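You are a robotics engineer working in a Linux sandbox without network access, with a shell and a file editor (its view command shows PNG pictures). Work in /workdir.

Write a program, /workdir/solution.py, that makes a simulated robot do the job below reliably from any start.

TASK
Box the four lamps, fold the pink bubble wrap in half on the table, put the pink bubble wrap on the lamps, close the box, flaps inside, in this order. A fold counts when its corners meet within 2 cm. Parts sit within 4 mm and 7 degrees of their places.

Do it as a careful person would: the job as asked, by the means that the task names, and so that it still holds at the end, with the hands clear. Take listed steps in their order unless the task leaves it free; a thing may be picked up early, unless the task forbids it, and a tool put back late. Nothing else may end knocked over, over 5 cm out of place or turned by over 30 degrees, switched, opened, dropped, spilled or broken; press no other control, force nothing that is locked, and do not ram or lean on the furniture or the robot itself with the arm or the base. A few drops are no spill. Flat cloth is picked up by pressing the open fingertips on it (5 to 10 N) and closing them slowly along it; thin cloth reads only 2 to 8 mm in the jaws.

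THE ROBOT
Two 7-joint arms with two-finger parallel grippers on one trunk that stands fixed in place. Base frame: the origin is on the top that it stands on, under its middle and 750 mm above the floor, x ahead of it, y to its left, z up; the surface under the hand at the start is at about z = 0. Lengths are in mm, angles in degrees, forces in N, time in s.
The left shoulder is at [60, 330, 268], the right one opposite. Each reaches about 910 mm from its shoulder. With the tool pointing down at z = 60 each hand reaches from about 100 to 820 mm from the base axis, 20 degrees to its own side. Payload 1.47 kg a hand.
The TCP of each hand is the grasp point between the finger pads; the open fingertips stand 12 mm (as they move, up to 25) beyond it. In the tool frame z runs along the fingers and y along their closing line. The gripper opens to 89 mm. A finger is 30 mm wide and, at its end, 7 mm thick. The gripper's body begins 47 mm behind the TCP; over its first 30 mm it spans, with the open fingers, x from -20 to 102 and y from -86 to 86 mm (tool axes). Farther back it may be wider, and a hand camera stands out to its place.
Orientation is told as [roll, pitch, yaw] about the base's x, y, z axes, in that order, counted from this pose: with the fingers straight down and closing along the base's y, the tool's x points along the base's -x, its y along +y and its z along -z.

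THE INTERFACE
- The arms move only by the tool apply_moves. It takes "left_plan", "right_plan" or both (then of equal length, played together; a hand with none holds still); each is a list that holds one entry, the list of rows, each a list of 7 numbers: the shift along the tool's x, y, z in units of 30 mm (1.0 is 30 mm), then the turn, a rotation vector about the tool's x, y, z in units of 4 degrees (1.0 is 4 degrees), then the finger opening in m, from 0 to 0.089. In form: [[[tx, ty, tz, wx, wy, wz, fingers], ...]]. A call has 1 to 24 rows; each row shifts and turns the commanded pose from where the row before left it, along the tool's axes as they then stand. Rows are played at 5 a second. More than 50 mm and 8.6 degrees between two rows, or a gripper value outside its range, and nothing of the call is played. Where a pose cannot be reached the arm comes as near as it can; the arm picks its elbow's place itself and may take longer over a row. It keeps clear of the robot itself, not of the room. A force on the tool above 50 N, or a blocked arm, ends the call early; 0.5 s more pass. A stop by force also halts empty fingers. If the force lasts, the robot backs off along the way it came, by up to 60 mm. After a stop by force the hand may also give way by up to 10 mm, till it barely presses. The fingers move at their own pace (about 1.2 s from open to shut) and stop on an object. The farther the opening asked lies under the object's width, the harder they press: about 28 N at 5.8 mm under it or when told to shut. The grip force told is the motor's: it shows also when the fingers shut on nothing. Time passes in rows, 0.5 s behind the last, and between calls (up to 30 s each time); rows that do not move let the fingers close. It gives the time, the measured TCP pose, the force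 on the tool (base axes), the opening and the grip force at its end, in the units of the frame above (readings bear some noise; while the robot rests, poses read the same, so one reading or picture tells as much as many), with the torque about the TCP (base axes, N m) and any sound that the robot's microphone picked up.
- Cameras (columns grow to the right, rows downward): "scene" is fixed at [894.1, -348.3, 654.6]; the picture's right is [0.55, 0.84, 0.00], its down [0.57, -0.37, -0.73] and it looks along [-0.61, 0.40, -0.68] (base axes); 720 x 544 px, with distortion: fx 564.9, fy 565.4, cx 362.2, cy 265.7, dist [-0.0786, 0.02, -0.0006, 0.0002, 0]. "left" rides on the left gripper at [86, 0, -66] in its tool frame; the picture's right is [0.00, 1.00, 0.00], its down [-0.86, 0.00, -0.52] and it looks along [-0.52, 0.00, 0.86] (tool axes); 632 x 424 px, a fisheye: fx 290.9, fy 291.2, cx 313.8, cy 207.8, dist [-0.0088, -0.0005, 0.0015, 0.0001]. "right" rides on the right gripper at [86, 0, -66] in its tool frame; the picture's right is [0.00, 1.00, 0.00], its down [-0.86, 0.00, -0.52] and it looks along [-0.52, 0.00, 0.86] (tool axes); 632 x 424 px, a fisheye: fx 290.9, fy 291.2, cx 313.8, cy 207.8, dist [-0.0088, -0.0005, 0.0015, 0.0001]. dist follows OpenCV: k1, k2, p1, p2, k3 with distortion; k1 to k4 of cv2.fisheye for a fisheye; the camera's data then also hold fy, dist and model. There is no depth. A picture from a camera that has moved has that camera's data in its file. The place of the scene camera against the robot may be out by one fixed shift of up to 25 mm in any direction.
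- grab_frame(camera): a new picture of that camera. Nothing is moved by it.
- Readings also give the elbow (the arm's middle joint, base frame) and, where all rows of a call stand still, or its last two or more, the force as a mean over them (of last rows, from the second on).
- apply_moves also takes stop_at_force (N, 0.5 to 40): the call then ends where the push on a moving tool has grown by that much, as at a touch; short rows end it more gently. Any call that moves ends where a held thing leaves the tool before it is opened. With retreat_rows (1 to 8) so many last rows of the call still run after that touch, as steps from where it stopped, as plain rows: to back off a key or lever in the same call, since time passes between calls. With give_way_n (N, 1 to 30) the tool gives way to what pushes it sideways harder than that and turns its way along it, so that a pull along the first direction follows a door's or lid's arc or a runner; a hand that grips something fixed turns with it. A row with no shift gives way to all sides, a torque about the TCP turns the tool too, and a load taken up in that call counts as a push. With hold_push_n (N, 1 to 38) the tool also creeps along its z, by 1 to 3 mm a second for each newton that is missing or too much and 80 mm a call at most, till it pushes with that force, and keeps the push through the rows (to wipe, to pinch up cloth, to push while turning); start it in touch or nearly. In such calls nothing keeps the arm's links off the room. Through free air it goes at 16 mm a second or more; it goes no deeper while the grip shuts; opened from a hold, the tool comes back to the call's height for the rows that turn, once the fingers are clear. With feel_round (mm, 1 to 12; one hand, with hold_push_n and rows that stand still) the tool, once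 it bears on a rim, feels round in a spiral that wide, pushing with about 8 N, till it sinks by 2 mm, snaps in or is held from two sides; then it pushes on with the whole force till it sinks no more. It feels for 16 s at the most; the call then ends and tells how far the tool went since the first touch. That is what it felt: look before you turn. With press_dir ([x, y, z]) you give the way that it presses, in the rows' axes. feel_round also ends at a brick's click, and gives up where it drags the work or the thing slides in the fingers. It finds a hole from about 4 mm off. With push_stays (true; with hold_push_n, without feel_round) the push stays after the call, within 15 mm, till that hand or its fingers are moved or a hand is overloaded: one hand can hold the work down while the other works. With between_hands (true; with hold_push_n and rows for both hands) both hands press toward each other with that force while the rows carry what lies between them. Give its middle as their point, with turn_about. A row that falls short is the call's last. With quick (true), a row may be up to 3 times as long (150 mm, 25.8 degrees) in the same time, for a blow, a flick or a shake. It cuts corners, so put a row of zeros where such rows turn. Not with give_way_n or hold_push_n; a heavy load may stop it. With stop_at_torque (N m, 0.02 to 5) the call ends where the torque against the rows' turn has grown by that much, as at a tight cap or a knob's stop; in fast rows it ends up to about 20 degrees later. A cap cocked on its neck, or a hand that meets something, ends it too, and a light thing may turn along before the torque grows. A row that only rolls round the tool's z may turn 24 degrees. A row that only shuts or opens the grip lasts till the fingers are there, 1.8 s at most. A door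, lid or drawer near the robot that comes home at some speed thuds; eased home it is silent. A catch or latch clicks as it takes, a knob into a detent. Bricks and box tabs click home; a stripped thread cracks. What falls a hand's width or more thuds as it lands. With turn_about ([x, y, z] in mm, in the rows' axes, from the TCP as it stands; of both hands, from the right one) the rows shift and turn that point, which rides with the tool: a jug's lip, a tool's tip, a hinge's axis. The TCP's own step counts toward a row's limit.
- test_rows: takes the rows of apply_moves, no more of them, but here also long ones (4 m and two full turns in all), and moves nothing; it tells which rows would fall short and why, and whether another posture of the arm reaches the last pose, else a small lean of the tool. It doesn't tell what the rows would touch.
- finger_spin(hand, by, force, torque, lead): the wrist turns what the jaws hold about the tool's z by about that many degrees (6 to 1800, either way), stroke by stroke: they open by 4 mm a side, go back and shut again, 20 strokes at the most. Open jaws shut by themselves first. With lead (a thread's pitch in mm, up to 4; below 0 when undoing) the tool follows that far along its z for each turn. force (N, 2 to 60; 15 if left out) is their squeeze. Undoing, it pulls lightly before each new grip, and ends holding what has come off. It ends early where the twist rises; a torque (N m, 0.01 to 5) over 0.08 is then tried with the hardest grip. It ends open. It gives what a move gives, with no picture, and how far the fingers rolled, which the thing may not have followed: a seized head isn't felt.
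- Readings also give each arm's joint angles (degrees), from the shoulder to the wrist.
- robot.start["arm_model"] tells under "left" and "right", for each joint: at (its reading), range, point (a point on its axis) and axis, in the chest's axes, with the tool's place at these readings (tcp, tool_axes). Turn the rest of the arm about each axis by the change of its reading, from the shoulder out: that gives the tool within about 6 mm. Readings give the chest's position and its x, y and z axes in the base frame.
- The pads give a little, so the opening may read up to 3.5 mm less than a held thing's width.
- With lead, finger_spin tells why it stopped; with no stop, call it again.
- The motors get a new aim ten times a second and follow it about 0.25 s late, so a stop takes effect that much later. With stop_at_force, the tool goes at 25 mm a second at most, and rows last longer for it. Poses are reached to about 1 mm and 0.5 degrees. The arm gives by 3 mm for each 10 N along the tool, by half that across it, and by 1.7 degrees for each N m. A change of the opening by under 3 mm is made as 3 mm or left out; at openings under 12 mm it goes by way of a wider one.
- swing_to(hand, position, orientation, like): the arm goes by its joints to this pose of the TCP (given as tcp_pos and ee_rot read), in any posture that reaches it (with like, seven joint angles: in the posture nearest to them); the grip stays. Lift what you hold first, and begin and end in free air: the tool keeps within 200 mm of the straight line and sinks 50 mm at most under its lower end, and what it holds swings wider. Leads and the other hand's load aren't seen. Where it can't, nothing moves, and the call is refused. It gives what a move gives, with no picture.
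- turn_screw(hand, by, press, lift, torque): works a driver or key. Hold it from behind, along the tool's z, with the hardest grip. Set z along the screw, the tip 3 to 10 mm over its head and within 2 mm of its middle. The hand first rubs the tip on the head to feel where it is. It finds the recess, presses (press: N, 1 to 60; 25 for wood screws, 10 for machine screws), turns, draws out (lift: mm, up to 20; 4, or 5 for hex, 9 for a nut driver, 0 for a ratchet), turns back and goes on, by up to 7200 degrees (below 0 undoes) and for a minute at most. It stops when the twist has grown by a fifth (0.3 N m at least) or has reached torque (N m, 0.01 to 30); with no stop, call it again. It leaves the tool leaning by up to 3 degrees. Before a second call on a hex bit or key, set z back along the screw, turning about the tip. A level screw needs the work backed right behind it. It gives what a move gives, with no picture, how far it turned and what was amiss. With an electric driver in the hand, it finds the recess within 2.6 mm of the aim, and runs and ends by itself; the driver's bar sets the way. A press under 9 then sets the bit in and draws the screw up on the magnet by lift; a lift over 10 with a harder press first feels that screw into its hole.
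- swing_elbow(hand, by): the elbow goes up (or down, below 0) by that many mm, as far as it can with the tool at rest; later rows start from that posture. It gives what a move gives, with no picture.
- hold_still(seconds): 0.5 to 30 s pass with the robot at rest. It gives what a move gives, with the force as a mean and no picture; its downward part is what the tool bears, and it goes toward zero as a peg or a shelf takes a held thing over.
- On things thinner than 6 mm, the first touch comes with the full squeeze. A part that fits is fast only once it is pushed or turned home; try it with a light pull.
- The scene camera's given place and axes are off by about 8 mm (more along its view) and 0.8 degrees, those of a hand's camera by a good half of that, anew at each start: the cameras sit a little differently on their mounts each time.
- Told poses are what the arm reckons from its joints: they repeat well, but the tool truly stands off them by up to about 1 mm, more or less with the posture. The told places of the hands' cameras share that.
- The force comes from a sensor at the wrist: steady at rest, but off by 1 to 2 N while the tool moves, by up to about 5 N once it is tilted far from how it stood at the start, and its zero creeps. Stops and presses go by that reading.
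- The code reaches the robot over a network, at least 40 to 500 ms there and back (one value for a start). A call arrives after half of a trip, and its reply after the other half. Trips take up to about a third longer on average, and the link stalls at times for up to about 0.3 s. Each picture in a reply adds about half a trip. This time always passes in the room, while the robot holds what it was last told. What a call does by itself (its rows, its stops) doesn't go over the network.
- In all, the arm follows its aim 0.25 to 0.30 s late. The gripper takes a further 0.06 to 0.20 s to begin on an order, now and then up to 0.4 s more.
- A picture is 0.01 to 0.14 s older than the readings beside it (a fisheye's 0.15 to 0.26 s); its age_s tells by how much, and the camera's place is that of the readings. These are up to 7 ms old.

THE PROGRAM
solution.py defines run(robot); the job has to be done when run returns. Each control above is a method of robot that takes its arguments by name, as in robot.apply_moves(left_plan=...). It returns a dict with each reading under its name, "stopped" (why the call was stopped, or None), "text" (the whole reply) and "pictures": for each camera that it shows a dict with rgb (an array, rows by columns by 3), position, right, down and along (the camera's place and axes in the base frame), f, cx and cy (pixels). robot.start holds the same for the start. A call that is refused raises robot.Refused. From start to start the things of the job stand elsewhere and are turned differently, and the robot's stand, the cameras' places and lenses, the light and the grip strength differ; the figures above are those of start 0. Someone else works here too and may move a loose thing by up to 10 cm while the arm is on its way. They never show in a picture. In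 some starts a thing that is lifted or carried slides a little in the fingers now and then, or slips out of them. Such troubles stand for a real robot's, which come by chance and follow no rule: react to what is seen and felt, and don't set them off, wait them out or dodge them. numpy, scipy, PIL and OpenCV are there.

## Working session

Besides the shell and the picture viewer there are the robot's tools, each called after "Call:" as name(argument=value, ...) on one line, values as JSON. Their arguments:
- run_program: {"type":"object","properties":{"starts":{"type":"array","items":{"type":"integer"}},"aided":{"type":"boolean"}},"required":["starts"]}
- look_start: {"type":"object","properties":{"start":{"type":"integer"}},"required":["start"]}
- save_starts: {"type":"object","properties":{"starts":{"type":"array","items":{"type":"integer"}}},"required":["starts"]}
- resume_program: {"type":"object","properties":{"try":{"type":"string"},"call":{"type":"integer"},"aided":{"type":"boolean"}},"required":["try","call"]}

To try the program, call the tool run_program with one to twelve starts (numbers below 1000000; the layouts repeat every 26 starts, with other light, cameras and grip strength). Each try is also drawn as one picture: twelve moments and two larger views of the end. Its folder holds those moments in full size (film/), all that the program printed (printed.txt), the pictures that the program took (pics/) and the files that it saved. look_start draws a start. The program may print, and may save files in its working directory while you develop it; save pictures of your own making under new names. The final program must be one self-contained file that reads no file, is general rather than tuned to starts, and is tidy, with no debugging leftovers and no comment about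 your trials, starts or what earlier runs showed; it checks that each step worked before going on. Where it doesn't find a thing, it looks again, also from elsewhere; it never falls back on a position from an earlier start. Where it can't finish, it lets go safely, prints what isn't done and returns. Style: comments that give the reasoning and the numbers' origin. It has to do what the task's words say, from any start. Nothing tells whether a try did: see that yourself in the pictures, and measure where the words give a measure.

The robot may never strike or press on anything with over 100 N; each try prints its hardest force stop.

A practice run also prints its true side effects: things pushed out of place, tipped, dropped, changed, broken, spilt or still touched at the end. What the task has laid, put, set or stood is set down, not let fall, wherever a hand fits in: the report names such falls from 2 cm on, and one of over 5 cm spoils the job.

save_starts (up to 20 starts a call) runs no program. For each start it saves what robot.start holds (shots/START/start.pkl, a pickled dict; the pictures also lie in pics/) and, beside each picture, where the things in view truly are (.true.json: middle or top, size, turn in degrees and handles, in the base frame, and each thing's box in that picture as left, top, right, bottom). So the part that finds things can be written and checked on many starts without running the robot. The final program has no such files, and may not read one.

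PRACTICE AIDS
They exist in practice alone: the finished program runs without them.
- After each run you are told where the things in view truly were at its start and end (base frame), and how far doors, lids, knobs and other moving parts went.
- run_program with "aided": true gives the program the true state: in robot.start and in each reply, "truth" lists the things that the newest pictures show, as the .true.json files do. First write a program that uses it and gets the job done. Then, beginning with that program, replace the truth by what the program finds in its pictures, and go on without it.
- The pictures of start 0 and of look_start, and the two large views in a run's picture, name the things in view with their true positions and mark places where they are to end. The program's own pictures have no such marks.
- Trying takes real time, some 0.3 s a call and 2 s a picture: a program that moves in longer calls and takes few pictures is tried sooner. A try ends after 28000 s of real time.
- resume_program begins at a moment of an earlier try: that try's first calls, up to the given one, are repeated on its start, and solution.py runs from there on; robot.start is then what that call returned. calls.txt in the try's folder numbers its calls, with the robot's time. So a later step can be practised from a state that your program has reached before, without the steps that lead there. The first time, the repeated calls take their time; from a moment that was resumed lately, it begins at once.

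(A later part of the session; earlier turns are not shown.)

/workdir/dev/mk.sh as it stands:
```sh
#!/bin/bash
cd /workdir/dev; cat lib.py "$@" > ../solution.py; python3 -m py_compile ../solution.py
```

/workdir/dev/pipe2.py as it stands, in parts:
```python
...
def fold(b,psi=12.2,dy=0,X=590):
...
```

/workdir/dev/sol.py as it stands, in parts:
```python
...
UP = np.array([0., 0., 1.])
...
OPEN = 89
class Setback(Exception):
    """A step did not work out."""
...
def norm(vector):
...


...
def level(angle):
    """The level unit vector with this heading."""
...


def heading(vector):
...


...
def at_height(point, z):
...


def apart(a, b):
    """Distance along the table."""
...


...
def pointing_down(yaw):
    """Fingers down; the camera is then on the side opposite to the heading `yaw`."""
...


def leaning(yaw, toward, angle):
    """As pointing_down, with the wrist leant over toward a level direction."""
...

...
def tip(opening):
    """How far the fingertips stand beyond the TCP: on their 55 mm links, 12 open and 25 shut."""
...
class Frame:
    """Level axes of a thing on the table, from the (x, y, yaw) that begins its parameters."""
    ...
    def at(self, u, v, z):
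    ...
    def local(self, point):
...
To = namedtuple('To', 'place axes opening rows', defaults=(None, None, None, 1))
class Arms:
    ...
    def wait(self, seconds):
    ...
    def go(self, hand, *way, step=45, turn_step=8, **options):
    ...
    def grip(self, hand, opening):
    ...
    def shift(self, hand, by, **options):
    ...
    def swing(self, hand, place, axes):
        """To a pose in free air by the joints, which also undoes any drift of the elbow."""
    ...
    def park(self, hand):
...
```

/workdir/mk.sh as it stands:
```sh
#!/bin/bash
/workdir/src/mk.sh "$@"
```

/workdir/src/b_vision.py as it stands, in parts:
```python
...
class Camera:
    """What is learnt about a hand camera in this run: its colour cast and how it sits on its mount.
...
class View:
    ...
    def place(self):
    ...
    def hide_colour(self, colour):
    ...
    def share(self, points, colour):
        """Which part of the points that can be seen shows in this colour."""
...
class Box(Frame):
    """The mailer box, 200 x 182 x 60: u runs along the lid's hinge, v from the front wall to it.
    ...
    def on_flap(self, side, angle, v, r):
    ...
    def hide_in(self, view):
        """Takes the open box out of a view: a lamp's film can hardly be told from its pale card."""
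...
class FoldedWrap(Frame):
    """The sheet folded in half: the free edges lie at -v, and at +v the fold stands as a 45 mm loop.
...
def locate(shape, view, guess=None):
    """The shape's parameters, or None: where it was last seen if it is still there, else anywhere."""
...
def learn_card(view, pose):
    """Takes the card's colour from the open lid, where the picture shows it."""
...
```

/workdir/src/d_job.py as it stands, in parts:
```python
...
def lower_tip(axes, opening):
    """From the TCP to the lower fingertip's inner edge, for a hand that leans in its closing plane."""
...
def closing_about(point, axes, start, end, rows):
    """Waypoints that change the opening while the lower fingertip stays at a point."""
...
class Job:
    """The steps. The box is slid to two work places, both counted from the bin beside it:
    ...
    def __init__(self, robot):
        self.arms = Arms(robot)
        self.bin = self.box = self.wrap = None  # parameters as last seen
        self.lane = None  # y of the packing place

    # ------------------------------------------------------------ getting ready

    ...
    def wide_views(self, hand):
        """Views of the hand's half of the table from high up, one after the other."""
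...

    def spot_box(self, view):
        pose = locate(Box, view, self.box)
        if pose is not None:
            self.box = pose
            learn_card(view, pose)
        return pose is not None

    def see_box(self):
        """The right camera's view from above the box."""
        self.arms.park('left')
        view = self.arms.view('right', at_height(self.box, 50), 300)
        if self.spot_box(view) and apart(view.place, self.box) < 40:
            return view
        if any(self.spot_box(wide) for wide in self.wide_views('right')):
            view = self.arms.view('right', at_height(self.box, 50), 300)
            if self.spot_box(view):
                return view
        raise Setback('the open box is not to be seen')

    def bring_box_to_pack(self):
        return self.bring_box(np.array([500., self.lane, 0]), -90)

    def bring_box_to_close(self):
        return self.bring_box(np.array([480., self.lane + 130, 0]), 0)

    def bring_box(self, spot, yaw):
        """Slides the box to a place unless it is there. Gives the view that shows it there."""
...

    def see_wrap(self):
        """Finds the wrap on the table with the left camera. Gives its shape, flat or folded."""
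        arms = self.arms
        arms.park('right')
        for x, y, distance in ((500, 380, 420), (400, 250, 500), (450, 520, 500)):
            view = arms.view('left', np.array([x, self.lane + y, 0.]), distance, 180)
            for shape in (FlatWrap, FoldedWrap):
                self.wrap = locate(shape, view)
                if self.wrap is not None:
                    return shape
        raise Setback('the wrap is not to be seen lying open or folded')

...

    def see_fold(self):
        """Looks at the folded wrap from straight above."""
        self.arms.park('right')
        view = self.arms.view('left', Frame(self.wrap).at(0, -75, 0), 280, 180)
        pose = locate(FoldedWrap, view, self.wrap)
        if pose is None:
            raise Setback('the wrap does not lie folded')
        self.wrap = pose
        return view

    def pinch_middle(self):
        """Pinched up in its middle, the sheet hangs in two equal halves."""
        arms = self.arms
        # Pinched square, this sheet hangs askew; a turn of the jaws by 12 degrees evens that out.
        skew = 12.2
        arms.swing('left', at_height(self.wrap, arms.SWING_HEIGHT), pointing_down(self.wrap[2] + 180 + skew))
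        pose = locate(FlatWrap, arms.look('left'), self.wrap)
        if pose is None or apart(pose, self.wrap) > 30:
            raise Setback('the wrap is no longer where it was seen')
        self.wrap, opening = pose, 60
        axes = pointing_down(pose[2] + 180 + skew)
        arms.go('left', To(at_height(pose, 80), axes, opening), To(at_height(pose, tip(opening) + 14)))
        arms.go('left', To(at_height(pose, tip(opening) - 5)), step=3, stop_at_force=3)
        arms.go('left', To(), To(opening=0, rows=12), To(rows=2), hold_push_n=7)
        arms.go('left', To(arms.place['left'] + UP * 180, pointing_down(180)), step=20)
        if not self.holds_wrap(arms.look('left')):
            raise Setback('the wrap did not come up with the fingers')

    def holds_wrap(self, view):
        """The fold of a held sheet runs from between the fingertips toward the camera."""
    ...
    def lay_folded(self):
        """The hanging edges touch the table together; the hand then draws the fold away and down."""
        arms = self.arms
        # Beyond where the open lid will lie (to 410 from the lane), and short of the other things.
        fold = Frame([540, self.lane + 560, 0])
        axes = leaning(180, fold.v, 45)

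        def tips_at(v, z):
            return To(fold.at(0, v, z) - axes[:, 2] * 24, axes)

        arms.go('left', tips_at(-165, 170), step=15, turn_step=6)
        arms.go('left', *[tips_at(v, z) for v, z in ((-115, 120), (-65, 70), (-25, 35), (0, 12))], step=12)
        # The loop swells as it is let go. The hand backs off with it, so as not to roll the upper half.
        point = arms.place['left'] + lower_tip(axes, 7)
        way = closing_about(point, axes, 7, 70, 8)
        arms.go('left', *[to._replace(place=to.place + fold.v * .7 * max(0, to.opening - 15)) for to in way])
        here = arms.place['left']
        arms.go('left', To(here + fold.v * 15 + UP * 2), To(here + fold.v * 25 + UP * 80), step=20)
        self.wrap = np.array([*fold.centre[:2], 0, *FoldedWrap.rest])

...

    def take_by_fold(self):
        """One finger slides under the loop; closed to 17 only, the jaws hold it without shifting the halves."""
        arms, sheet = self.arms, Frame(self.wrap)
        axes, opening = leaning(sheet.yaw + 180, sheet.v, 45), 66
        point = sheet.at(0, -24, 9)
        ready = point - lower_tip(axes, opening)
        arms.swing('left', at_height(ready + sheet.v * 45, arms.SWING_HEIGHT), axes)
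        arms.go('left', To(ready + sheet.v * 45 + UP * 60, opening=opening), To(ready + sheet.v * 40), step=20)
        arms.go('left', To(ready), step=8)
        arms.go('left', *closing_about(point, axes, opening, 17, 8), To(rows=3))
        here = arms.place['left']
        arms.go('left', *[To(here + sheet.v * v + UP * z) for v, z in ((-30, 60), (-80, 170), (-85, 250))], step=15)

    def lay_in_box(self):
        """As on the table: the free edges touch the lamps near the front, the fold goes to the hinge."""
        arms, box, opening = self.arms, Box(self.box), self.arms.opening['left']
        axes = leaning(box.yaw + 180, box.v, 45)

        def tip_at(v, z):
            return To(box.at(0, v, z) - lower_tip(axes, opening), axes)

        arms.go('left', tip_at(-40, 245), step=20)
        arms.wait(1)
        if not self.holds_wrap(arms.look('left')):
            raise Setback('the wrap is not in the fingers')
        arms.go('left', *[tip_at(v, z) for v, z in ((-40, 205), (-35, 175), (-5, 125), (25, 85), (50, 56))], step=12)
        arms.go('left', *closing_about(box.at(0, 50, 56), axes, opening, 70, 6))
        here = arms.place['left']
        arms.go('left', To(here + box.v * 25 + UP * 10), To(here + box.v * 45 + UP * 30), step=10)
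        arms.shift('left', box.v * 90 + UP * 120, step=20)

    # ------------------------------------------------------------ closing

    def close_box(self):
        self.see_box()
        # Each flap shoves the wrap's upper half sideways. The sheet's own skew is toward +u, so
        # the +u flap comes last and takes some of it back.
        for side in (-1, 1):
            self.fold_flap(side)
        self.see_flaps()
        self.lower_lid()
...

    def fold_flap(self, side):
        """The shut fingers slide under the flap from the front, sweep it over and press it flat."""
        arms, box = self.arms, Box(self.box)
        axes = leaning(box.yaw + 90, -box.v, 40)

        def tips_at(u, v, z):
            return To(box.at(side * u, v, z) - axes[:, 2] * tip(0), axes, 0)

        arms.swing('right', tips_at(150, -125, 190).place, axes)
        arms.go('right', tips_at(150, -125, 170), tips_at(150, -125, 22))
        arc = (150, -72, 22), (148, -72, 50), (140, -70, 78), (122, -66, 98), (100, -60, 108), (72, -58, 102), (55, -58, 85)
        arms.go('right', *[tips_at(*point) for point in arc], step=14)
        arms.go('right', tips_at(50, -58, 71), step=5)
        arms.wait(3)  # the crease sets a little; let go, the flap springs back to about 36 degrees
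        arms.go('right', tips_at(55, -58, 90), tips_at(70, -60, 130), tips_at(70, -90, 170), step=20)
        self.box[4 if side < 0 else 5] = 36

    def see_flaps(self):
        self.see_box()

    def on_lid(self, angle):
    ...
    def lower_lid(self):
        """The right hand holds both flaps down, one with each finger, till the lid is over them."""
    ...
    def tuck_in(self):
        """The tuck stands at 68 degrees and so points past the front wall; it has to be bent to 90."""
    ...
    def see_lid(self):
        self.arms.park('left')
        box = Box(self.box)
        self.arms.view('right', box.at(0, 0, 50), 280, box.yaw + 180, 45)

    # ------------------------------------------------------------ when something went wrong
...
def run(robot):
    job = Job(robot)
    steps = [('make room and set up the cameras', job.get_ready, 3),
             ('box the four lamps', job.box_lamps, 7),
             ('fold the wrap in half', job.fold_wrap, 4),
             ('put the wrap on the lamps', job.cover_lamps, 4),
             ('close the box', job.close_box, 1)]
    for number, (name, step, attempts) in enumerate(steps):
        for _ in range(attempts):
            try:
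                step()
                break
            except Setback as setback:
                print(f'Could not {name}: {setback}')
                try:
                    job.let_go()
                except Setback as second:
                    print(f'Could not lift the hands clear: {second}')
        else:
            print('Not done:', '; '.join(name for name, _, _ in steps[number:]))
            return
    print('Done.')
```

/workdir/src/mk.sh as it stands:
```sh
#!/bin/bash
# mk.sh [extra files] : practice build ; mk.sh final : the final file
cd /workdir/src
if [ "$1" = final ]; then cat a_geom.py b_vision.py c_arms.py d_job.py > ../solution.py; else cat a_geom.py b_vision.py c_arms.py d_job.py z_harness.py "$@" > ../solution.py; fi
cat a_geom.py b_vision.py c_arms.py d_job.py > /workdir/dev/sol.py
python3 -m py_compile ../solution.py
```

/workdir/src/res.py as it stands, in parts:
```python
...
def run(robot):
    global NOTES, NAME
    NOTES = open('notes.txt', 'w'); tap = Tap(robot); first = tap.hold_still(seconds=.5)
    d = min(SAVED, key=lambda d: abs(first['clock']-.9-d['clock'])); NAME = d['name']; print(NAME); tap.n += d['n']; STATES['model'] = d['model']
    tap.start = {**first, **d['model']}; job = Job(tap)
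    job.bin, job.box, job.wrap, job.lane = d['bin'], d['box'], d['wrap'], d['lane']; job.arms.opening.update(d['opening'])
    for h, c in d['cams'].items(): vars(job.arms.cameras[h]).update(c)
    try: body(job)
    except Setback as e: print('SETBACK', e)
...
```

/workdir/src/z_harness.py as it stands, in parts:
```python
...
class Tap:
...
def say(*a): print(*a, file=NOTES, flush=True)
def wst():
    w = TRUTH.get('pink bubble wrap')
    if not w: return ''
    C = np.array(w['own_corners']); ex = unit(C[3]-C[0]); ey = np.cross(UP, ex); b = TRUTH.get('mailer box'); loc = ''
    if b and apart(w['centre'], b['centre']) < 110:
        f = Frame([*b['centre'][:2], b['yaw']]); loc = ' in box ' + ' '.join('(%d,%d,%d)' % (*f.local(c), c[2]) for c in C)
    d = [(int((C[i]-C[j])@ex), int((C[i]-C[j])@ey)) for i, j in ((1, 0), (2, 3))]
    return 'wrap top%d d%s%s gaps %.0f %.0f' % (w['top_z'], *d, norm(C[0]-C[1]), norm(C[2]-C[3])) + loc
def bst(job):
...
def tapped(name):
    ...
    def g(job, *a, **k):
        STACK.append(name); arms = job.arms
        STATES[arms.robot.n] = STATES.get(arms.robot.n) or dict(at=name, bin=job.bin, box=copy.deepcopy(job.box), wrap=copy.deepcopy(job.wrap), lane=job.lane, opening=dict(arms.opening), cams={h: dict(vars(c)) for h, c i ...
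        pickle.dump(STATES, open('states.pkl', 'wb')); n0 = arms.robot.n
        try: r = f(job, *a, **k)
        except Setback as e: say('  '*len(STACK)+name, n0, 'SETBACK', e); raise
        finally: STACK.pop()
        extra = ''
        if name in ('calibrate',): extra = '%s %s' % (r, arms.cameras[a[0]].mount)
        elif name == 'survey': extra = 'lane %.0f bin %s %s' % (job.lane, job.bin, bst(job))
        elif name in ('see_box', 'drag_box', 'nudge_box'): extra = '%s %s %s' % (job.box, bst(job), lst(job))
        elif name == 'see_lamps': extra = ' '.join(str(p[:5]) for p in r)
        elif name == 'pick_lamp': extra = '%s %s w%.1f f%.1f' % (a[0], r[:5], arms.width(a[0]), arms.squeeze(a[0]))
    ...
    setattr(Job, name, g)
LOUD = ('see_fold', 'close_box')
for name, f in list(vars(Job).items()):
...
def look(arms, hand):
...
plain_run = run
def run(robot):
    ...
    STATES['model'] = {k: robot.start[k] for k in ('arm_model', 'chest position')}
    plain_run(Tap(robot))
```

View /workdir/dev/a.png

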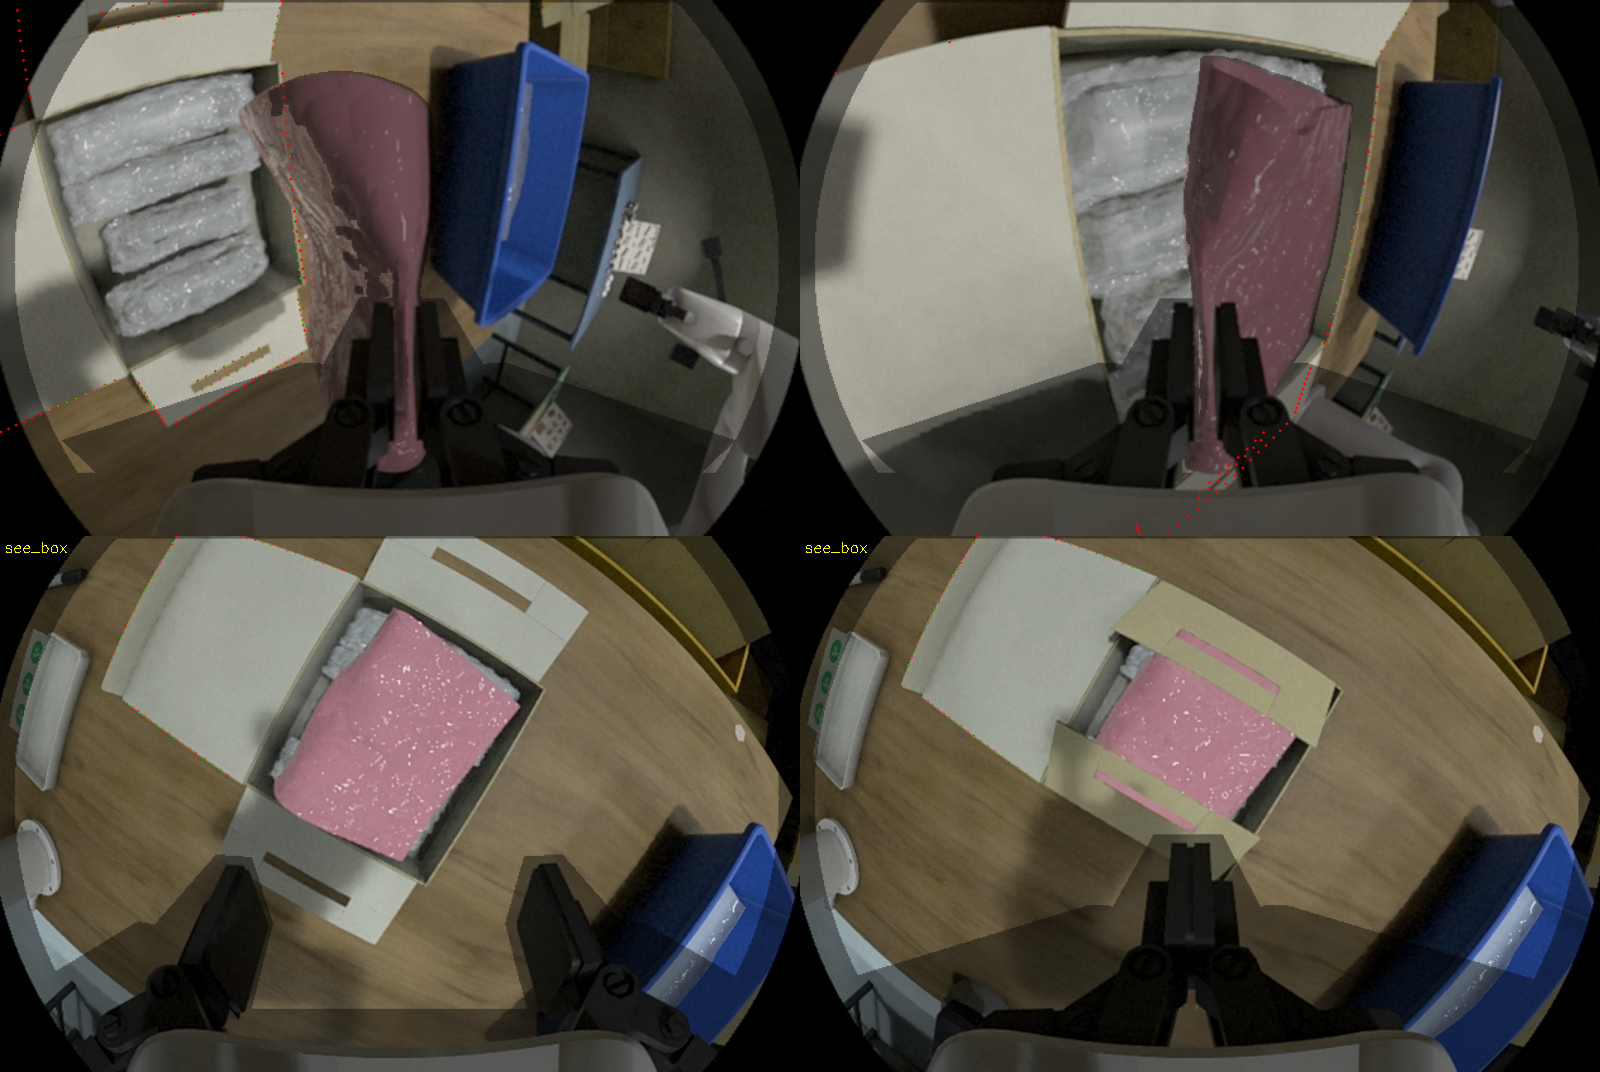

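```bash
cd /workdir/src; python3 - <<'E'
s=open('d_job.py').read()
def rep(a,b,cnt=1):
    global s
    assert s.count(a)>=1,a
    s=s.replace(a,b)
def between(a,b,new):
    global s
    i=s.index(a); j=s.index(b,i); s=s[:i]+new+s[j:]
between("    def spot_box(self, view):","    def bring_box_to_pack",'''    def spot_box(self, view):
        pose = locate(OpenLid if self.closing else Box, view, self.box)
        if pose is not None:
            self.box = pose
            learn_card(view, pose)
        return pose is not None

    def see_box(self):
        """The right camera's view from above the box."""
        self.arms.park('left')

        def from_above():
            if self.closing:
                return self.arms.view('right', Box(self.box).at(0, 30, 50), 330, 180)
            return self.arms.view('right', at_height(self.box, 50), 300)

        before, view = self.box, from_above()
        if self.spot_box(view) and apart(before, self.box) < 40:
            return view
        if any(self.spot_box(wide) for wide in self.wide_views('right')):
            view = from_above()
            if self.spot_box(view):
                return view
        raise Setback('the open box is not to be seen')

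''')
rep("        self.lane = None  # y of the packing place\n","        self.lane = None  # y of the packing place\n        self.closing = False  # whether the flaps may have been moved\n")
between("    def see_wrap(self):","    def see_fold",'''    SKEW, OUT, DU, AIM_U = 8, 0, 0, 3

    def see_wrap(self):
        """Finds the wrap on the table with the left camera. Gives its shape, flat or folded."""
        arms = self.arms
        arms.park('right')
        for x, y, distance in ((500, 380, 420), (400, 250, 500), (450, 520, 500)):
            view = arms.view('left', np.array([x, self.lane + y, 0.]), distance, 180)
            Box(self.box).hide_in(view)
            for shape in (FlatWrap, FoldedWrap):
                self.wrap = locate(shape, view)
                if self.wrap is not None:
                    return shape
        raise Setback('the wrap is not to be seen lying open or folded')

    def fold_wrap(self):
        if self.see_wrap() is FlatWrap:
            self.pinch_middle()
            self.lay_folded()
        self.see_fold()
        if self.wrap[4] > 134:
            self.even_edges()
            self.see_fold()

    def even_edges(self):
        """The shut fingers push against the upper half's edge, which rolls back till both edges are level."""
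        arms, sheet = self.arms, Frame(self.wrap)
        start = sheet.at(0, -self.wrap[4] - 22, tip(0))
        arms.swing('left', at_height(start, arms.SWING_HEIGHT), pointing_down(sheet.yaw + 180))
        arms.go('left', To(start + UP * 10, opening=0, rows=6))
        arms.go('left', To(start - UP * 6), step=3, stop_at_force=3)
        arms.shift('left', UP * .5 + sheet.v * 50, step=5)
        here = arms.place['left']
        arms.go('left', To(here - sheet.v * 12 + UP * 5), To(at_height(here - sheet.v * 12, 120)), To(opening=OPEN))
        self.wrap[:2] += sheet.v[:2] * 20

''')
rep("        skew = 12.2\n","        skew = self.SKEW\n")
rep("fold = Frame([540, self.lane + 560, 0])","fold = Frame([540, self.lane + 545, 0])")
rep("self.wrap = np.array([*fold.centre[:2], 0, *FoldedWrap.rest])","self.wrap = np.array([*fold.at(0, 10, 0)[:2], 0, *FoldedWrap.rest])")
between("    def take_by_fold(self):","    def fold_flap",'''    def take_by_fold(self):
        """One finger slides under the loop and stays still while the other comes down on it."""
        arms, sheet = self.arms, Frame(self.wrap)
        axes, opening = leaning(sheet.yaw + 180, sheet.v, 45), 66
        point = sheet.at(self.DU, -24, 9)
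        ready = point - lower_tip(axes, opening)
        arms.swing('left', at_height(ready + sheet.v * 45, arms.SWING_HEIGHT), axes)
        arms.go('left', To(ready + sheet.v * 45 + UP * 60, opening=opening), step=20)
        arms.look('left')
        arms.go('left', To(ready + sheet.v * 40, rows=3), To(ready, rows=5))
        arms.go('left', *closing_about(point, axes, opening, 7, 10), To(opening=0, rows=3))
        here = arms.place['left']
        arms.go('left', *[To(here + sheet.v * v + UP * z) for v, z in ((-30, 60), (-70, 170), (-75, 250))], step=15)

    def lay_in_box(self):
        """As on the table: the free edges touch the lamps near the front, the fold goes to the hinge."""
        arms = self.arms

        def tip_at(v, z):
            box = Box(self.box)
            axes = leaning(box.yaw + 180, box.v, 45)
            return To(box.at(self.AIM_U + self.DU, v, z) - lower_tip(axes, 7), axes)

        arms.go('left', tip_at(-25, 245), step=20)
        arms.wait(1)
        view = arms.look('left')
        if not self.holds_wrap(view):
            raise Setback('the wrap is not in the fingers')
        view.hide_colour(Camera.pink)
        self.spot_box(view)
        box, axes = Box(self.box), tip_at(0, 0).axes
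        arms.go('left', *[tip_at(v, z) for v, z in ((-25, 245), (-25, 205), (-22, 175), (0, 125), (25, 85), (50, 56))], step=12)
        self.note('down')
        way = closing_about(box.at(self.AIM_U + self.DU, 50, 56), axes, 7, 70, 8)
        arms.go('left', *[to._replace(place=to.place + box.v * self.OUT * max(0, to.opening - 15)) for to in way])
        here = arms.place['left'] - box.v * self.OUT * 55
        arms.go('left', To(here + box.v * 25 + UP * 10), To(here + box.v * 45 + UP * 30), step=10)
        arms.shift('left', box.v * 90 + UP * 120, step=20)

    def note(self, what):
        return [what]

    # ------------------------------------------------------------ closing

    def close_box(self):
        self.closing = True
        # Each flap shoves the wrap's upper half sideways. The sheet's own skew is toward +u, so
        # the +u flap comes last and takes some of it back.
        for side in (-1, 1):
            if not self.flap_is_in(self.see_box(), side):
                self.fold_flap(side)
        view = self.see_box()
        if not all([self.flap_is_in(view, side) for side in (-1, 1)]):
            raise Setback('a flap does not stay in')
        self.lower_lid()
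        self.tuck_in()
        self.see_lid()

    def flap_is_in(self, view, side):
        """Whether its outer face shows beyond the slot, where it would at 45 degrees or less."""
        v, r = np.meshgrid(np.arange(-60, 61, 5), np.arange(62, 73, 2))
        return view.share(Box(self.box).on_flap(side, 42, v, r), Camera.outer_card) > .5

''')
rep('''        arms.go('right', tips_at(150, -125, 170), tips_at(150, -125, 22))
''','''        arms.go('right', tips_at(150, -125, 170)._replace(rows=5), tips_at(150, -125, 22))
''')
rep('''        arms.go('right', tips_at(55, -58, 90), tips_at(70, -60, 130), tips_at(70, -90, 170), step=20)
        self.box[4 if side < 0 else 5] = 36

    def see_flaps(self):
        self.see_box()
''','''        arms.go('right', tips_at(55, -58, 90), tips_at(70, -60, 130), tips_at(70, -90, 170), step=20)
        arms.grip('right', OPEN)
''')
rep('''        self.arms.view('right', box.at(0, 0, 50), 280, box.yaw + 180, 45)
''','''        self.arms.view('right', box.at(0, 0, 50), 300, 180)
        self.arms.view('right', box.at(0, -30, 50), 280, box.yaw + 180, 55)
        self.arms.view('right', box.at(0, -30, 50), 280, box.yaw + 90, 45)
''')
rep("('close the box', job.close_box, 1)","('close the box', job.close_box, 2)")
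open('d_job.py','w').write(s)
h=open('z_harness.py').read()
h=h.replace("loc = ' in box ' + ' '.join('(%d,%d,%d)' % (*f.local(c), c[2]) for c in C)","loc = ' in box c(%d,%d) yaw%d ' % (*f.local(np.array(w['centre'])), heading(ex)-b['yaw']) + ' '.join('(%d,%d,%d)' % (*f.local(c), c[2]) for c in C)")
h=h.replace('''    return 'wrap top%d d%s%s gaps %.0f %.0f' % (w['top_z'], *d, norm(C[0]-C[1]), norm(C[2]-C[3])) + loc''','''    (a, b), (c, e) = d
    return 'wrap top%d dx%+.0f dy%+.0f rot%+.0f gaps %.0f %.0f' % (w['top_z'], (a+c)/2, (b+e)/2, e-b, norm(C[0]-C[1]), norm(C[2]-C[3])) + loc''')
h=h.replace("LOUD = ('see_fold', 'close_box')","LOUD = ('close_box',)")
h=h.replace("lane=job.lane, opening","lane=job.lane, closing=job.closing, opening")
h=h.replace("    plain_run(Tap(robot))","    vary(robot)\n    plain_run(Tap(robot))\ndef vary(robot): pass")
open('z_harness.py','w').write(h)
r=open('res.py').read()
r=r.replace("job.arms.opening.update","job.closing = d.get('closing', False); job.arms.opening.update")
open('res.py','w').write(r)
E
cat > ../x/v1.py <<'E'
def vary(robot):
    rng = np.random.default_rng(int(abs(robot.start['left_tcp_pos'][0])*10+abs(robot.start['right_tcp_pos'][1])*10))
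    Job.SKEW, Job.OUT = float(rng.choice([3, 8])), float(rng.choice([0, .3])); say('VARY skew', Job.SKEW, 'out', Job.OUT)
E
./mk.sh ../x/v1.py
```

```text
(no output)
```

Call:
run_program(starts=[0,1,2,4,5,7,8,9,17,19,20,24], aided=true)

```text
start 0: the program ran to its end; ended at 580 s after 308 calls; force stops 0; side effects: none; picture: runs/048_start0/film.png
truly, at the start (base frame, mm): mailer box middle [399.0, -199.0, 30.0], turned -13.0 degrees; long wrapped lamp middle [286.0, 256.0, 21.0], turned -87.0 degrees; short wrapped lamp middle [324.0, 176.0, 21.0], turned -92.0 degrees; long wrapped lamp middle [296.0, 108.0, 21.0], turned -88.0 degrees; long wrapped lamp middle [316.0, -1.0, 21.0], turned -100.0 degrees; pink bubble wrap middle [540.0, 115.0, 2.0], its own corners [[458.0, 270.0, 2.0], [458.0, -40.0, 3.0], [622.0, -40.0, 2.0], [622.0, 270.0, 2.0]], 100% lying open; table top [350.0, 50.0, 0.0], turned -90.0 degrees; lamps top [399.0, -199.0, 45.0], turned -13.0 degrees; mailer box lid middle [440.0, -23.0, 60.0], turned to 180.9 degrees (shut 0.0, open 180.0); mailer box left flap middle [266.0, -165.0, 58.0], turned to 180.1 degrees (shut 0.0, open 180.0); mailer box tuck flap middle [460.0, 68.0, 74.0], turned to 68.0 degrees (shut 90.0, open 0.0); mailer box right flap middle [529.0, -226.0, 76.0], turned to 152.1 degrees (shut 0.0, open 180.0); white weighing tray middle [295.0, 358.0, 13.0], turned -90.0 degrees; green pass sticker middle [350.0, 459.0, 1.0], turned -70.0 degrees; green pass sticker middle [300.0, 455.0, 1.0], turned -80.0 degrees; sticker sheet middle [300.0, 455.0, 0.0], turned -86.0 degrees
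truly, at the end (base frame, mm): mailer box middle [479.0, -72.0, 30.0], turned 0.0 degrees; long wrapped lamp middle [550.0, -69.0, 24.0], turned 3.0 degrees; short wrapped lamp middle [462.0, -72.0, 24.0], turned -2.0 degrees; long wrapped lamp middle [508.0, -70.0, 24.0], turned -1.0 degrees; long wrapped lamp middle [408.0, -67.0, 24.0], turned 0.0 degrees; pink bubble wrap middle [475.0, -69.0, 49.0], its own corners [[392.0, -133.0, 42.0], [393.0, -141.0, 46.0], [557.0, -129.0, 50.0], [557.0, -145.0, 45.0]], 49% lying open; table top [350.0, 50.0, 0.0], turned -90.0 degrees; lamps top [479.0, -72.0, 45.0], turned 0.0 degrees; parcel scale tare button middle [237.0, 591.0, 19.0], slid to -0.0 (shut 0.0, open 2.0); parcel scale middle [345.0, 665.0, 9.0], turned -90.0 degrees; white weighing tray middle [295.0, 358.0, 13.0], turned -90.0 degrees; green pass sticker middle [250.0, 451.0, 1.0], turned -90.0 degrees; green pass sticker middle [300.0, 455.0, 1.0], turned -80.0 degrees; sticker sheet middle [300.0, 455.0, 0.0], turned -86.0 degrees; green pass sticker middle [350.0, 459.0, 1.0], turned -70.0 degrees; mailer box left flap middle [416.0, -70.0, 60.0], turned to 2.0 degrees (shut 0.0, open 180.0)
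truly, parts that move: mailer box lid turns from 0 (shut) to 180 (open) degrees: 180.9 at the start, 0.1 to 185.9 on the way, 18.8 at the end; mailer box left flap turns from 0 (shut) to 180 (open) degrees: 180.1 at the start, -0 to 180.7 on the way, 2 at the end; mailer box tuck flap turns from 90 (shut) to 0 (open) degrees: 68 at the start, 0 to 68 on the way, 20.2 at the end; mailer box right flap turns from 0 (shut) to 180 (open) degrees: 152.1 at the start, -0 to 152.6 on the way, 2 at the end; parcel scale tare button slides from 0 (shut) to 2 (open) mm: -0 at the start, -0 to -0 on the way, -0 at the end; print key slides from 0 (shut) to 3 (open) mm: -0 at the start, -0 to -0 on the way, -0 at the end
Could not close the box: swing_to was refused: it found no way there; nothing moved
Could not close the box: the open box is not to be seen
Not done: close the box

start 1: the program ran to its end; ended at 646 s after 321 calls; force stops 1, the hardest at 50 N; side effects: none; picture: runs/048_start1/film.png
truly, at the start (base frame, mm): mailer box middle [389.0, -263.0, 30.0], turned -8.0 degrees; long wrapped lamp middle [263.0, 154.0, 21.0], turned -87.0 degrees; short wrapped lamp middle [336.0, 76.0, 21.0], turned -94.0 degrees; long wrapped lamp middle [262.0, 11.0, 21.0], turned -88.0 degrees; long wrapped lamp middle [237.0, -84.0, 21.0], turned -83.0 degrees; pink bubble wrap middle [540.0, 15.0, 2.0], its own corners [[458.0, 170.0, 2.0], [457.0, -140.0, 3.0], [622.0, -140.0, 2.0], [623.0, 170.0, 2.0]], 100% lying open; lamps top [389.0, -263.0, 45.0], turned -8.0 degrees; mailer box right flap middle [521.0, -279.0, 76.0], turned to 152.1 degrees (shut 0.0, open 180.0); mailer box lid middle [415.0, -85.0, 60.0], turned to 180.9 degrees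 (shut 0.0, open 180.0); mailer box left flap middle [254.0, -241.0, 58.0], turned to 180.1 degrees (shut 0.0, open 180.0); mailer box tuck flap middle [428.0, 8.0, 74.0], turned to 68.0 degrees (shut 90.0, open 0.0); white weighing tray middle [295.0, 258.0, 13.0], turned -90.0 degrees; green pass sticker middle [350.0, 358.0, 1.0], turned -70.0 degrees; green pass sticker middle [300.0, 355.0, 1.0], turned -80.0 degrees; sticker sheet middle [300.0, 355.0, 0.0], turned -86.0 degrees; marker pen middle [460.0, 370.0, 9.0], turned -70.0 degrees
truly, at the end (base frame, mm): mailer box middle [478.0, -170.0, 30.0], turned 0.0 degrees; long wrapped lamp middle [550.0, -169.0, 24.0], turned 3.0 degrees; short wrapped lamp middle [462.0, -170.0, 24.0], turned -1.0 degrees; long wrapped lamp middle [507.0, -169.0, 24.0], turned 0.0 degrees; long wrapped lamp middle [407.0, -166.0, 24.0], turned 0.0 degrees; pink bubble wrap middle [474.0, -163.0, 49.0], its own corners [[383.0, -221.0, 43.0], [396.0, -236.0, 46.0], [560.0, -227.0, 50.0], [547.0, -243.0, 45.0]], 50% lying open; table top [350.0, -50.0, 0.0], turned -90.0 degrees; lamps top [478.0, -170.0, 45.0], turned 0.0 degrees; mailer box tuck flap middle [477.0, -261.0, 118.0], turned to 24.8 degrees (shut 90.0, open 0.0); mailer box lid middle [478.0, -163.0, 91.0], turned to 19.6 degrees (shut 0.0, open 180.0); mailer box left flap middle [415.0, -167.0, 60.0], turned to 2.0 degrees (shut 0.0, open 180.0); mailer box right flap middle [541.0, -168.0, 60.0], turned to 2.0 degrees (shut 0.0, open 180.0); parcel scale tare button middle [238.0, 491.0, 19.0], slid to -0.0 (shut 0.0, open 2.0); parcel scale middle [345.0, 565.0, 9.0], turned -90.0 degrees; green pass sticker middle [250.0, 351.0, 1.0], turned -90.0 degrees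; green pass sticker middle [300.0, 355.0, 1.0], turned -80.0 degrees
truly, parts that move: mailer box right flap turns from 0 (shut) to 180 (open) degrees: 152.1 at the start, -0 to 152.7 on the way, 2 at the end; mailer box lid turns from 0 (shut) to 180 (open) degrees: 180.9 at the start, 0.4 to 187.3 on the way, 19.6 at the end; mailer box left flap turns from 0 (shut) to 180 (open) degrees: 180.1 at the start, -0 to 180.7 on the way, 2 at the end; mailer box tuck flap turns from 90 (shut) to 0 (open) degrees: 68 at the start, 11.8 to 68 on the way, 24.8 at the end; parcel scale tare button slides from 0 (shut) to 2 (open) mm: -0 at the start, -0 to -0 on the way, -0 at the end; print key slides from 0 (shut) to 3 (open) mm: -0 at the start, -0 to -0 on the way, -0 at the end
  STOP 278 stopped in row 10 (left hand): the force on the tool passed its limit at 50 N (the readings are from after the stop); the commanded pose is now the me
Could not close the box: stopped in row 10 (left hand): the force on the tool passed its limit at 50 N (the readings are from after the stop); the commanded pose is now the measured one
Could not close the box: swing_to was refused: it found no way there; nothing moved
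Not done: close the box

start 2: the program ran to its end; ended at 577 s after 302 calls; force stops 0; side effects: none; picture: runs/048_start2/film.png
truly, at the start (base frame, mm): mailer box middle [512.0, -207.0, 30.0], turned -43.0 degrees; long wrapped lamp middle [342.0, 256.0, 21.0], turned -93.0 degrees; short wrapped lamp middle [299.0, 182.0, 21.0], turned -95.0 degrees; long wrapped lamp middle [258.0, 113.0, 21.0], turned -86.0 degrees; long wrapped lamp middle [370.0, 35.0, 21.0], turned -82.0 degrees; pink bubble wrap middle [540.0, 115.0, 2.0], its own corners [[458.0, 270.0, 2.0], [458.0, -40.0, 3.0], [622.0, -40.0, 2.0], [623.0, 270.0, 2.0]], 100% lying open; table top [350.0, 50.0, 0.0], turned -90.0 degrees; lamps top [512.0, -207.0, 45.0], turned -43.0 degrees; mailer box left flap middle [414.0, -112.0, 58.0], turned to 180.1 degrees (shut 0.0, open 180.0); white weighing tray middle [295.0, 358.0, 13.0], turned -90.0 degrees; marker pen middle [460.0, 470.0, 9.0], turned -70.0 degrees; green pass sticker middle [350.0, 458.0, 1.0], turned -70.0 degrees; mailer box lid middle [635.0, -76.0, 60.0], turned to 180.9 degrees (shut 0.0, open 180.0); green pass sticker middle [300.0, 455.0, 1.0], turned -80.0 degrees; sticker sheet middle [300.0, 455.0, 0.0], turned -86.0 degrees; green pass sticker middle [250.0, 451.0, 1.0], turned -90.0 degrees
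truly, at the end (base frame, mm): mailer box middle [478.0, -80.0, 30.0], turned 0.0 degrees; long wrapped lamp middle [550.0, -78.0, 24.0], turned 2.0 degrees; short wrapped lamp middle [460.0, -81.0, 24.0], turned -1.0 degrees; long wrapped lamp middle [507.0, -78.0, 24.0], turned -1.0 degrees; long wrapped lamp middle [406.0, -75.0, 24.0], turned 2.0 degrees; pink bubble wrap middle [473.0, -73.0, 49.0], its own corners [[383.0, -135.0, 42.0], [393.0, -141.0, 46.0], [558.0, -136.0, 50.0], [547.0, -154.0, 45.0]], 49% lying open; table top [350.0, 50.0, 0.0], turned -90.0 degrees; lamps top [478.0, -80.0, 45.0], turned 0.0 degrees; parcel scale tare button middle [238.0, 591.0, 19.0], slid to -0.0 (shut 0.0, open 2.0); parcel scale middle [345.0, 665.0, 9.0], turned -90.0 degrees; white weighing tray middle [295.0, 358.0, 13.0], turned -90.0 degrees; green pass sticker middle [250.0, 451.0, 1.0], turned -90.0 degrees; green pass sticker middle [300.0, 455.0, 1.0], turned -80.0 degrees; sticker sheet middle [300.0, 455.0, 0.0], turned -86.0 degrees; green pass sticker middle [350.0, 458.0, 1.0], turned -70.0 degrees; mailer box left flap middle [415.0, -77.0, 60.0], turned to 2.0 degrees (shut 0.0, open 180.0)
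truly, parts that move: mailer box left flap turns from 0 (shut) to 180 (open) degrees: 180.1 at the start, -0 to 180.6 on the way, 2 at the end; mailer box lid turns from 0 (shut) to 180 (open) degrees: 180.9 at the start, 0.6 to 185.9 on the way, 19.4 at the end; parcel scale tare button slides from 0 (shut) to 2 (open) mm: -0 at the start, -0 to -0 on the way, -0 at the end; mailer box right flap turns from 0 (shut) to 180 (open) degrees: 152.1 at the start, -0 to 152.6 on the way, 2 at the end; mailer box tuck flap turns from 90 (shut) to 0 (open) degrees: 68 at the start, 17.2 to 68 on the way, 21.1 at the end; print key slides from 0 (shut) to 3 (open) mm: -0 at the start, -0 to -0 on the way, -0 at the end
Could not close the box: swing_to was refused: it found no way there; nothing moved
Could not close the box: the open box is not to be seen
Not done: close the box

start 4: the program ran to its end; ended at 574 s after 310 calls; force stops 0; side effects: none; picture: runs/048_start4/film.png
truly, at the start (base frame, mm): mailer box middle [282.0, -86.0, 30.0], turned -22.0 degrees; long wrapped lamp middle [284.0, 358.0, 21.0], turned -83.0 degrees; short wrapped lamp middle [318.0, 277.0, 21.0], turned -91.0 degrees; long wrapped lamp middle [310.0, 210.0, 21.0], turned -88.0 degrees; long wrapped lamp middle [323.0, 114.0, 21.0], turned -65.0 degrees; pink bubble wrap middle [540.0, 215.0, 2.0], its own corners [[458.0, 370.0, 2.0], [458.0, 60.0, 3.0], [623.0, 60.0, 2.0], [623.0, 370.0, 2.0]], 100% lying open; table top [350.0, 150.0, 0.0], turned -90.0 degrees; lamps top [282.0, -86.0, 45.0], turned -22.0 degrees; mailer box lid middle [349.0, 81.0, 60.0], turned to 180.9 degrees (shut 0.0, open 180.0); mailer box right flap middle [407.0, -133.0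, 76.0], turned to 152.1 degrees (shut 0.0, open 180.0); mailer box tuck flap middle [383.0, 168.0, 74.0], turned to 68.0 degrees (shut 90.0, open 0.0); marker pen middle [460.0, 570.0, 9.0], turned -70.0 degrees; white weighing tray middle [295.0, 458.0, 13.0], turned -90.0 degrees; green pass sticker middle [350.0, 558.0, 1.0], turned -70.0 degrees; packing card middle [580.0, 620.0, 1.0], turned -2.0 degrees; green pass sticker middle [300.0, 555.0, 1.0], turned -80.0 degrees
truly, at the end (base frame, mm): mailer box middle [480.0, 28.0, 30.0], turned -1.0 degrees; long wrapped lamp middle [552.0, 29.0, 24.0], turned 2.0 degrees; short wrapped lamp middle [464.0, 27.0, 24.0], turned -3.0 degrees; long wrapped lamp middle [509.0, 30.0, 24.0], turned -2.0 degrees; long wrapped lamp middle [411.0, 33.0, 24.0], turned 0.0 degrees; pink bubble wrap middle [476.0, 32.0, 49.0], its own corners [[385.0, -25.0, 42.0], [392.0, -33.0, 46.0], [557.0, -36.0, 50.0], [548.0, -49.0, 45.0]], 48% lying open; table top [350.0, 150.0, 0.0], turned -90.0 degrees; lamps top [480.0, 28.0, 45.0], turned -1.0 degrees; parcel scale tare button middle [238.0, 691.0, 19.0], slid to -0.0 (shut 0.0, open 2.0); green pass sticker middle [250.0, 551.0, 1.0], turned -90.0 degrees; green pass sticker middle [300.0, 555.0, 1.0], turned -80.0 degrees; sticker sheet middle [300.0, 555.0, 0.0], turned -86.0 degrees; green pass sticker middle [350.0, 558.0, 1.0], turned -70.0 degrees; white weighing tray middle [295.0, 458.0, 13.0], turned -90.0 degrees; mailer box left flap middle [418.0, 31.0, 60.0], turned to 2.0 degrees (shut 0.0, open 180.0); parcel scale middle [345.0, 765.0, 9.0], turned -90.0 degrees
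truly, parts that move: mailer box lid turns from 0 (shut) to 180 (open) degrees: 180.9 at the start, 0.1 to 186.8 on the way, 19 at the end; mailer box right flap turns from 0 (shut) to 180 (open) degrees: 152.1 at the start, -0 to 152.7 on the way, 2 at the end; mailer box tuck flap turns from 90 (shut) to 0 (open) degrees: 68 at the start, 0 to 68 on the way, 19.5 at the end; parcel scale tare button slides from 0 (shut) to 2 (open) mm: -0 at the start, -0 to -0 on the way, -0 at the end; mailer box left flap turns from 0 (shut) to 180 (open) degrees: 180.1 at the start, -0 to 180.7 on the way, 2 at the end; print key slides from 0 (shut) to 3 (open) mm: -0 at the start, -0 to -0 on the way, -0 at the end
Could not close the box: swing_to was refused: it found no way there; nothing moved
Could not close the box: the open box is not to be seen
Not done: close the box

start 5: the program ran to its end; ended at 571 s after 322 calls; force stops 0; side effects: none; picture: runs/048_start5/film.png
truly, at the start (base frame, mm): mailer box middle [246.0, -240.0, 30.0], turned -73.0 degrees; long wrapped lamp middle [273.0, 157.0, 21.0], turned -92.0 degrees; short wrapped lamp middle [307.0, 85.0, 21.0], turned -92.0 degrees; long wrapped lamp middle [315.0, 11.0, 21.0], turned -91.0 degrees; long wrapped lamp middle [236.0, -65.0, 21.0], turned -85.0 degrees; pink bubble wrap middle [540.0, 15.0, 2.0], its own corners [[458.0, 170.0, 2.0], [457.0, -140.0, 3.0], [622.0, -140.0, 2.0], [623.0, 170.0, 2.0]], 100% lying open; table top [350.0, -50.0, 0.0], turned -90.0 degrees; lamps top [246.0, -240.0, 45.0], turned -73.0 degrees; mailer box lid middle [418.0, -187.0, 61.0], turned to 180.4 degrees (shut 0.0, open 180.0); mailer box tuck flap middle [507.0, -160.0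, 75.0], turned to 68.0 degrees (shut 90.0, open 0.0); mailer box right flap middle [287.0, -366.0, 76.0], turned to 152.0 degrees (shut 0.0, open 180.0); mailer box left flap middle [208.0, -108.0, 58.0], turned to 180.1 degrees (shut 0.0, open 180.0); white weighing tray middle [295.0, 258.0, 13.0], turned -90.0 degrees; marker pen middle [460.0, 370.0, 9.0], turned -70.0 degrees; green pass sticker middle [350.0, 358.0, 1.0], turned -70.0 degrees; green pass sticker middle [300.0, 355.0, 1.0], turned -80.0 degrees
truly, at the end (base frame, mm): mailer box middle [480.0, -168.0, 30.0], turned 0.0 degrees; long wrapped lamp middle [552.0, -166.0, 24.0], turned 3.0 degrees; short wrapped lamp middle [459.0, -168.0, 24.0], turned -6.0 degrees; long wrapped lamp middle [509.0, -166.0, 24.0], turned 0.0 degrees; long wrapped lamp middle [409.0, -164.0, 24.0], turned 0.0 degrees; pink bubble wrap middle [478.0, -164.0, 49.0], its own corners [[398.0, -230.0, 42.0], [393.0, -235.0, 46.0], [557.0, -227.0, 50.0], [562.0, -241.0, 45.0]], 51% lying open; table top [350.0, -50.0, 0.0], turned -90.0 degrees; lamps top [480.0, -168.0, 45.0], turned 0.0 degrees; parcel scale tare button middle [238.0, 491.0, 19.0], slid to -0.0 (shut 0.0, open 2.0); parcel scale middle [345.0, 565.0, 9.0], turned -90.0 degrees; white weighing tray middle [295.0, 258.0, 13.0], turned -90.0 degrees; mailer box left flap middle [417.0, -166.0, 60.0], turned to 2.0 degrees (shut 0.0, open 180.0); mailer box lid middle [480.0, -162.0, 90.0], turned to 18.7 degrees (shut 0.0, open 180.0); green pass sticker middle [250.0, 351.0, 1.0], turned -90.0 degrees; green pass sticker middle [300.0, 355.0, 1.0], turned -80.0 degrees; sticker sheet middle [300.0, 355.0, 0.0], turned -86.0 degrees
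truly, parts that move: mailer box lid turns from 0 (shut) to 180 (open) degrees: 180.4 at the start, 0.1 to 185.7 on the way, 18.7 at the end; mailer box tuck flap turns from 90 (shut) to 0 (open) degrees: 68 at the start, 0 to 68 on the way, 19.1 at the end; mailer box right flap turns from 0 (shut) to 180 (open) degrees: 152 at the start, -0 to 152.6 on the way, 2 at the end; mailer box left flap turns from 0 (shut) to 180 (open) degrees: 180.1 at the start, -0 to 180.6 on the way, 2 at the end; parcel scale tare button slides from 0 (shut) to 2 (open) mm: -0 at the start, -0 to -0 on the way, -0 at the end; print key slides from 0 (shut) to 3 (open) mm: -0 at the start, -0 to -0 on the way, -0 at the end
Could not close the box: swing_to was refused: it found no way there; nothing moved
Could not close the box: the open box is not to be seen
Not done: close the box

start 7: the program ran to its end; ended at 577 s after 308 calls; force stops 0; side effects: none; picture: runs/048_start7/film.png
truly, at the start (base frame, mm): mailer box middle [328.0, -61.0, 30.0], turned -14.0 degrees; long wrapped lamp middle [340.0, 361.0, 21.0], turned -89.0 degrees; short wrapped lamp middle [361.0, 277.0, 21.0], turned -94.0 degrees; long wrapped lamp middle [310.0, 210.0, 21.0], turned -88.0 degrees; long wrapped lamp middle [216.0, 98.0, 21.0], turned 87.0 degrees; pink bubble wrap middle [540.0, 215.0, 2.0], its own corners [[458.0, 370.0, 2.0], [458.0, 60.0, 3.0], [623.0, 60.0, 2.0], [623.0, 370.0, 2.0]], 100% lying open; table top [350.0, 150.0, 0.0], turned -90.0 degrees; lamps top [328.0, -61.0, 45.0], turned -14.0 degrees; mailer box right flap middle [458.0, -91.0, 76.0], turned to 152.1 degrees (shut 0.0, open 180.0); mailer box lid middle [372.0, 113.0,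 60.0], turned to 180.9 degrees (shut 0.0, open 180.0); mailer box tuck flap middle [394.0, 204.0, 74.0], turned to 68.0 degrees (shut 90.0, open 0.0); mailer box left flap middle [196.0, -26.0, 58.0], turned to 180.1 degrees (shut 0.0, open 180.0); white weighing tray middle [295.0, 458.0, 13.0], turned -90.0 degrees; green pass sticker middle [350.0, 558.0, 1.0], turned -70.0 degrees; green pass sticker middle [300.0, 555.0, 1.0], turned -80.0 degrees; sticker sheet middle [300.0, 555.0, 0.0], turned -86.0 degrees
truly, at the end (base frame, mm): mailer box middle [480.0, 17.0, 30.0], turned -1.0 degrees; long wrapped lamp middle [551.0, 16.0, 24.0], turned 3.0 degrees; short wrapped lamp middle [463.0, 18.0, 24.0], turned -2.0 degrees; long wrapped lamp middle [508.0, 18.0, 24.0], turned 0.0 degrees; long wrapped lamp middle [410.0, 22.0, 24.0], turned 177.0 degrees; pink bubble wrap middle [475.0, 24.0, 49.0], its own corners [[384.0, -36.0, 42.0], [392.0, -44.0, 46.0], [557.0, -42.0, 50.0], [548.0, -57.0, 45.0]], 50% lying open; table top [350.0, 150.0, 0.0], turned -90.0 degrees; lamps top [480.0, 17.0, 45.0], turned -1.0 degrees; parcel scale tare button middle [238.0, 691.0, 19.0], slid to -0.0 (shut 0.0, open 2.0); green pass sticker middle [250.0, 551.0, 1.0], turned -90.0 degrees; green pass sticker middle [300.0, 555.0, 1.0], turned -80.0 degrees; sticker sheet middle [300.0, 555.0, 0.0], turned -86.0 degrees; green pass sticker middle [350.0, 558.0, 1.0], turned -70.0 degrees; white weighing tray middle [295.0, 458.0, 13.0], turned -90.0 degrees; mailer box tuck flap middle [478.0, -75.0, 117.0], turned to 19.7 degrees (shut 90.0, open 0.0); parcel scale middle [345.0, 765.0, 9.0], turned -90.0 degrees
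truly, parts that move: mailer box right flap turns from 0 (shut) to 180 (open) degrees: 152.1 at the start, -0 to 152.7 on the way, 2 at the end; mailer box lid turns from 0 (shut) to 180 (open) degrees: 180.9 at the start, 0.1 to 186.3 on the way, 18.8 at the end; mailer box tuck flap turns from 90 (shut) to 0 (open) degrees: 68 at the start, 0.1 to 68 on the way, 19.7 at the end; mailer box left flap turns from 0 (shut) to 180 (open) degrees: 180.1 at the start, -0 to 180.7 on the way, 2 at the end; parcel scale tare button slides from 0 (shut) to 2 (open) mm: -0 at the start, -0 to -0 on the way, -0 at the end
Could not close the box: swing_to was refused: it found no way there; nothing moved
Could not close the box: swing_to was refused: it found no way there; nothing moved
Not done: close the box

start 8: the program ran to its end; ended at 548 s after 308 calls; force stops 0; side effects: none; picture: runs/048_start8/film.png
truly, at the start (base frame, mm): mailer box middle [388.0, -192.0, 30.0], turned -71.0 degrees; long wrapped lamp middle [364.0, 251.0, 21.0], turned -92.0 degrees; short wrapped lamp middle [319.0, 177.0, 21.0], turned -95.0 degrees; long wrapped lamp middle [295.0, 109.0, 21.0], turned -90.0 degrees; long wrapped lamp middle [304.0, 4.0, 21.0], turned -85.0 degrees; pink bubble wrap middle [540.0, 115.0, 2.0], its own corners [[458.0, 270.0, 2.0], [458.0, -40.0, 3.0], [622.0, -40.0, 2.0], [623.0, 270.0, 2.0]], 100% lying open; table top [350.0, 50.0, 0.0], turned -90.0 degrees; lamps top [388.0, -192.0, 45.0], turned -71.0 degrees; mailer box lid middle [558.0, -134.0, 60.0], turned to 180.9 degrees (shut 0.0, open 180.0); mailer box left flap middle [346.0, -61.0, 58.0], turned to 180.1 degrees (shut 0.0, open 180.0); mailer box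 tuck flap middle [647.0, -103.0, 74.0], turned to 68.0 degrees (shut 90.0, open 0.0); mailer box right flap middle [433.0, -317.0, 76.0], turned to 152.1 degrees (shut 0.0, open 180.0); white weighing tray middle [295.0, 358.0, 13.0], turned -90.0 degrees; green pass sticker middle [350.0, 458.0, 1.0], turned -70.0 degrees; marker pen middle [460.0, 470.0, 9.0], turned -70.0 degrees; green pass sticker middle [300.0, 455.0, 1.0], turned -80.0 degrees
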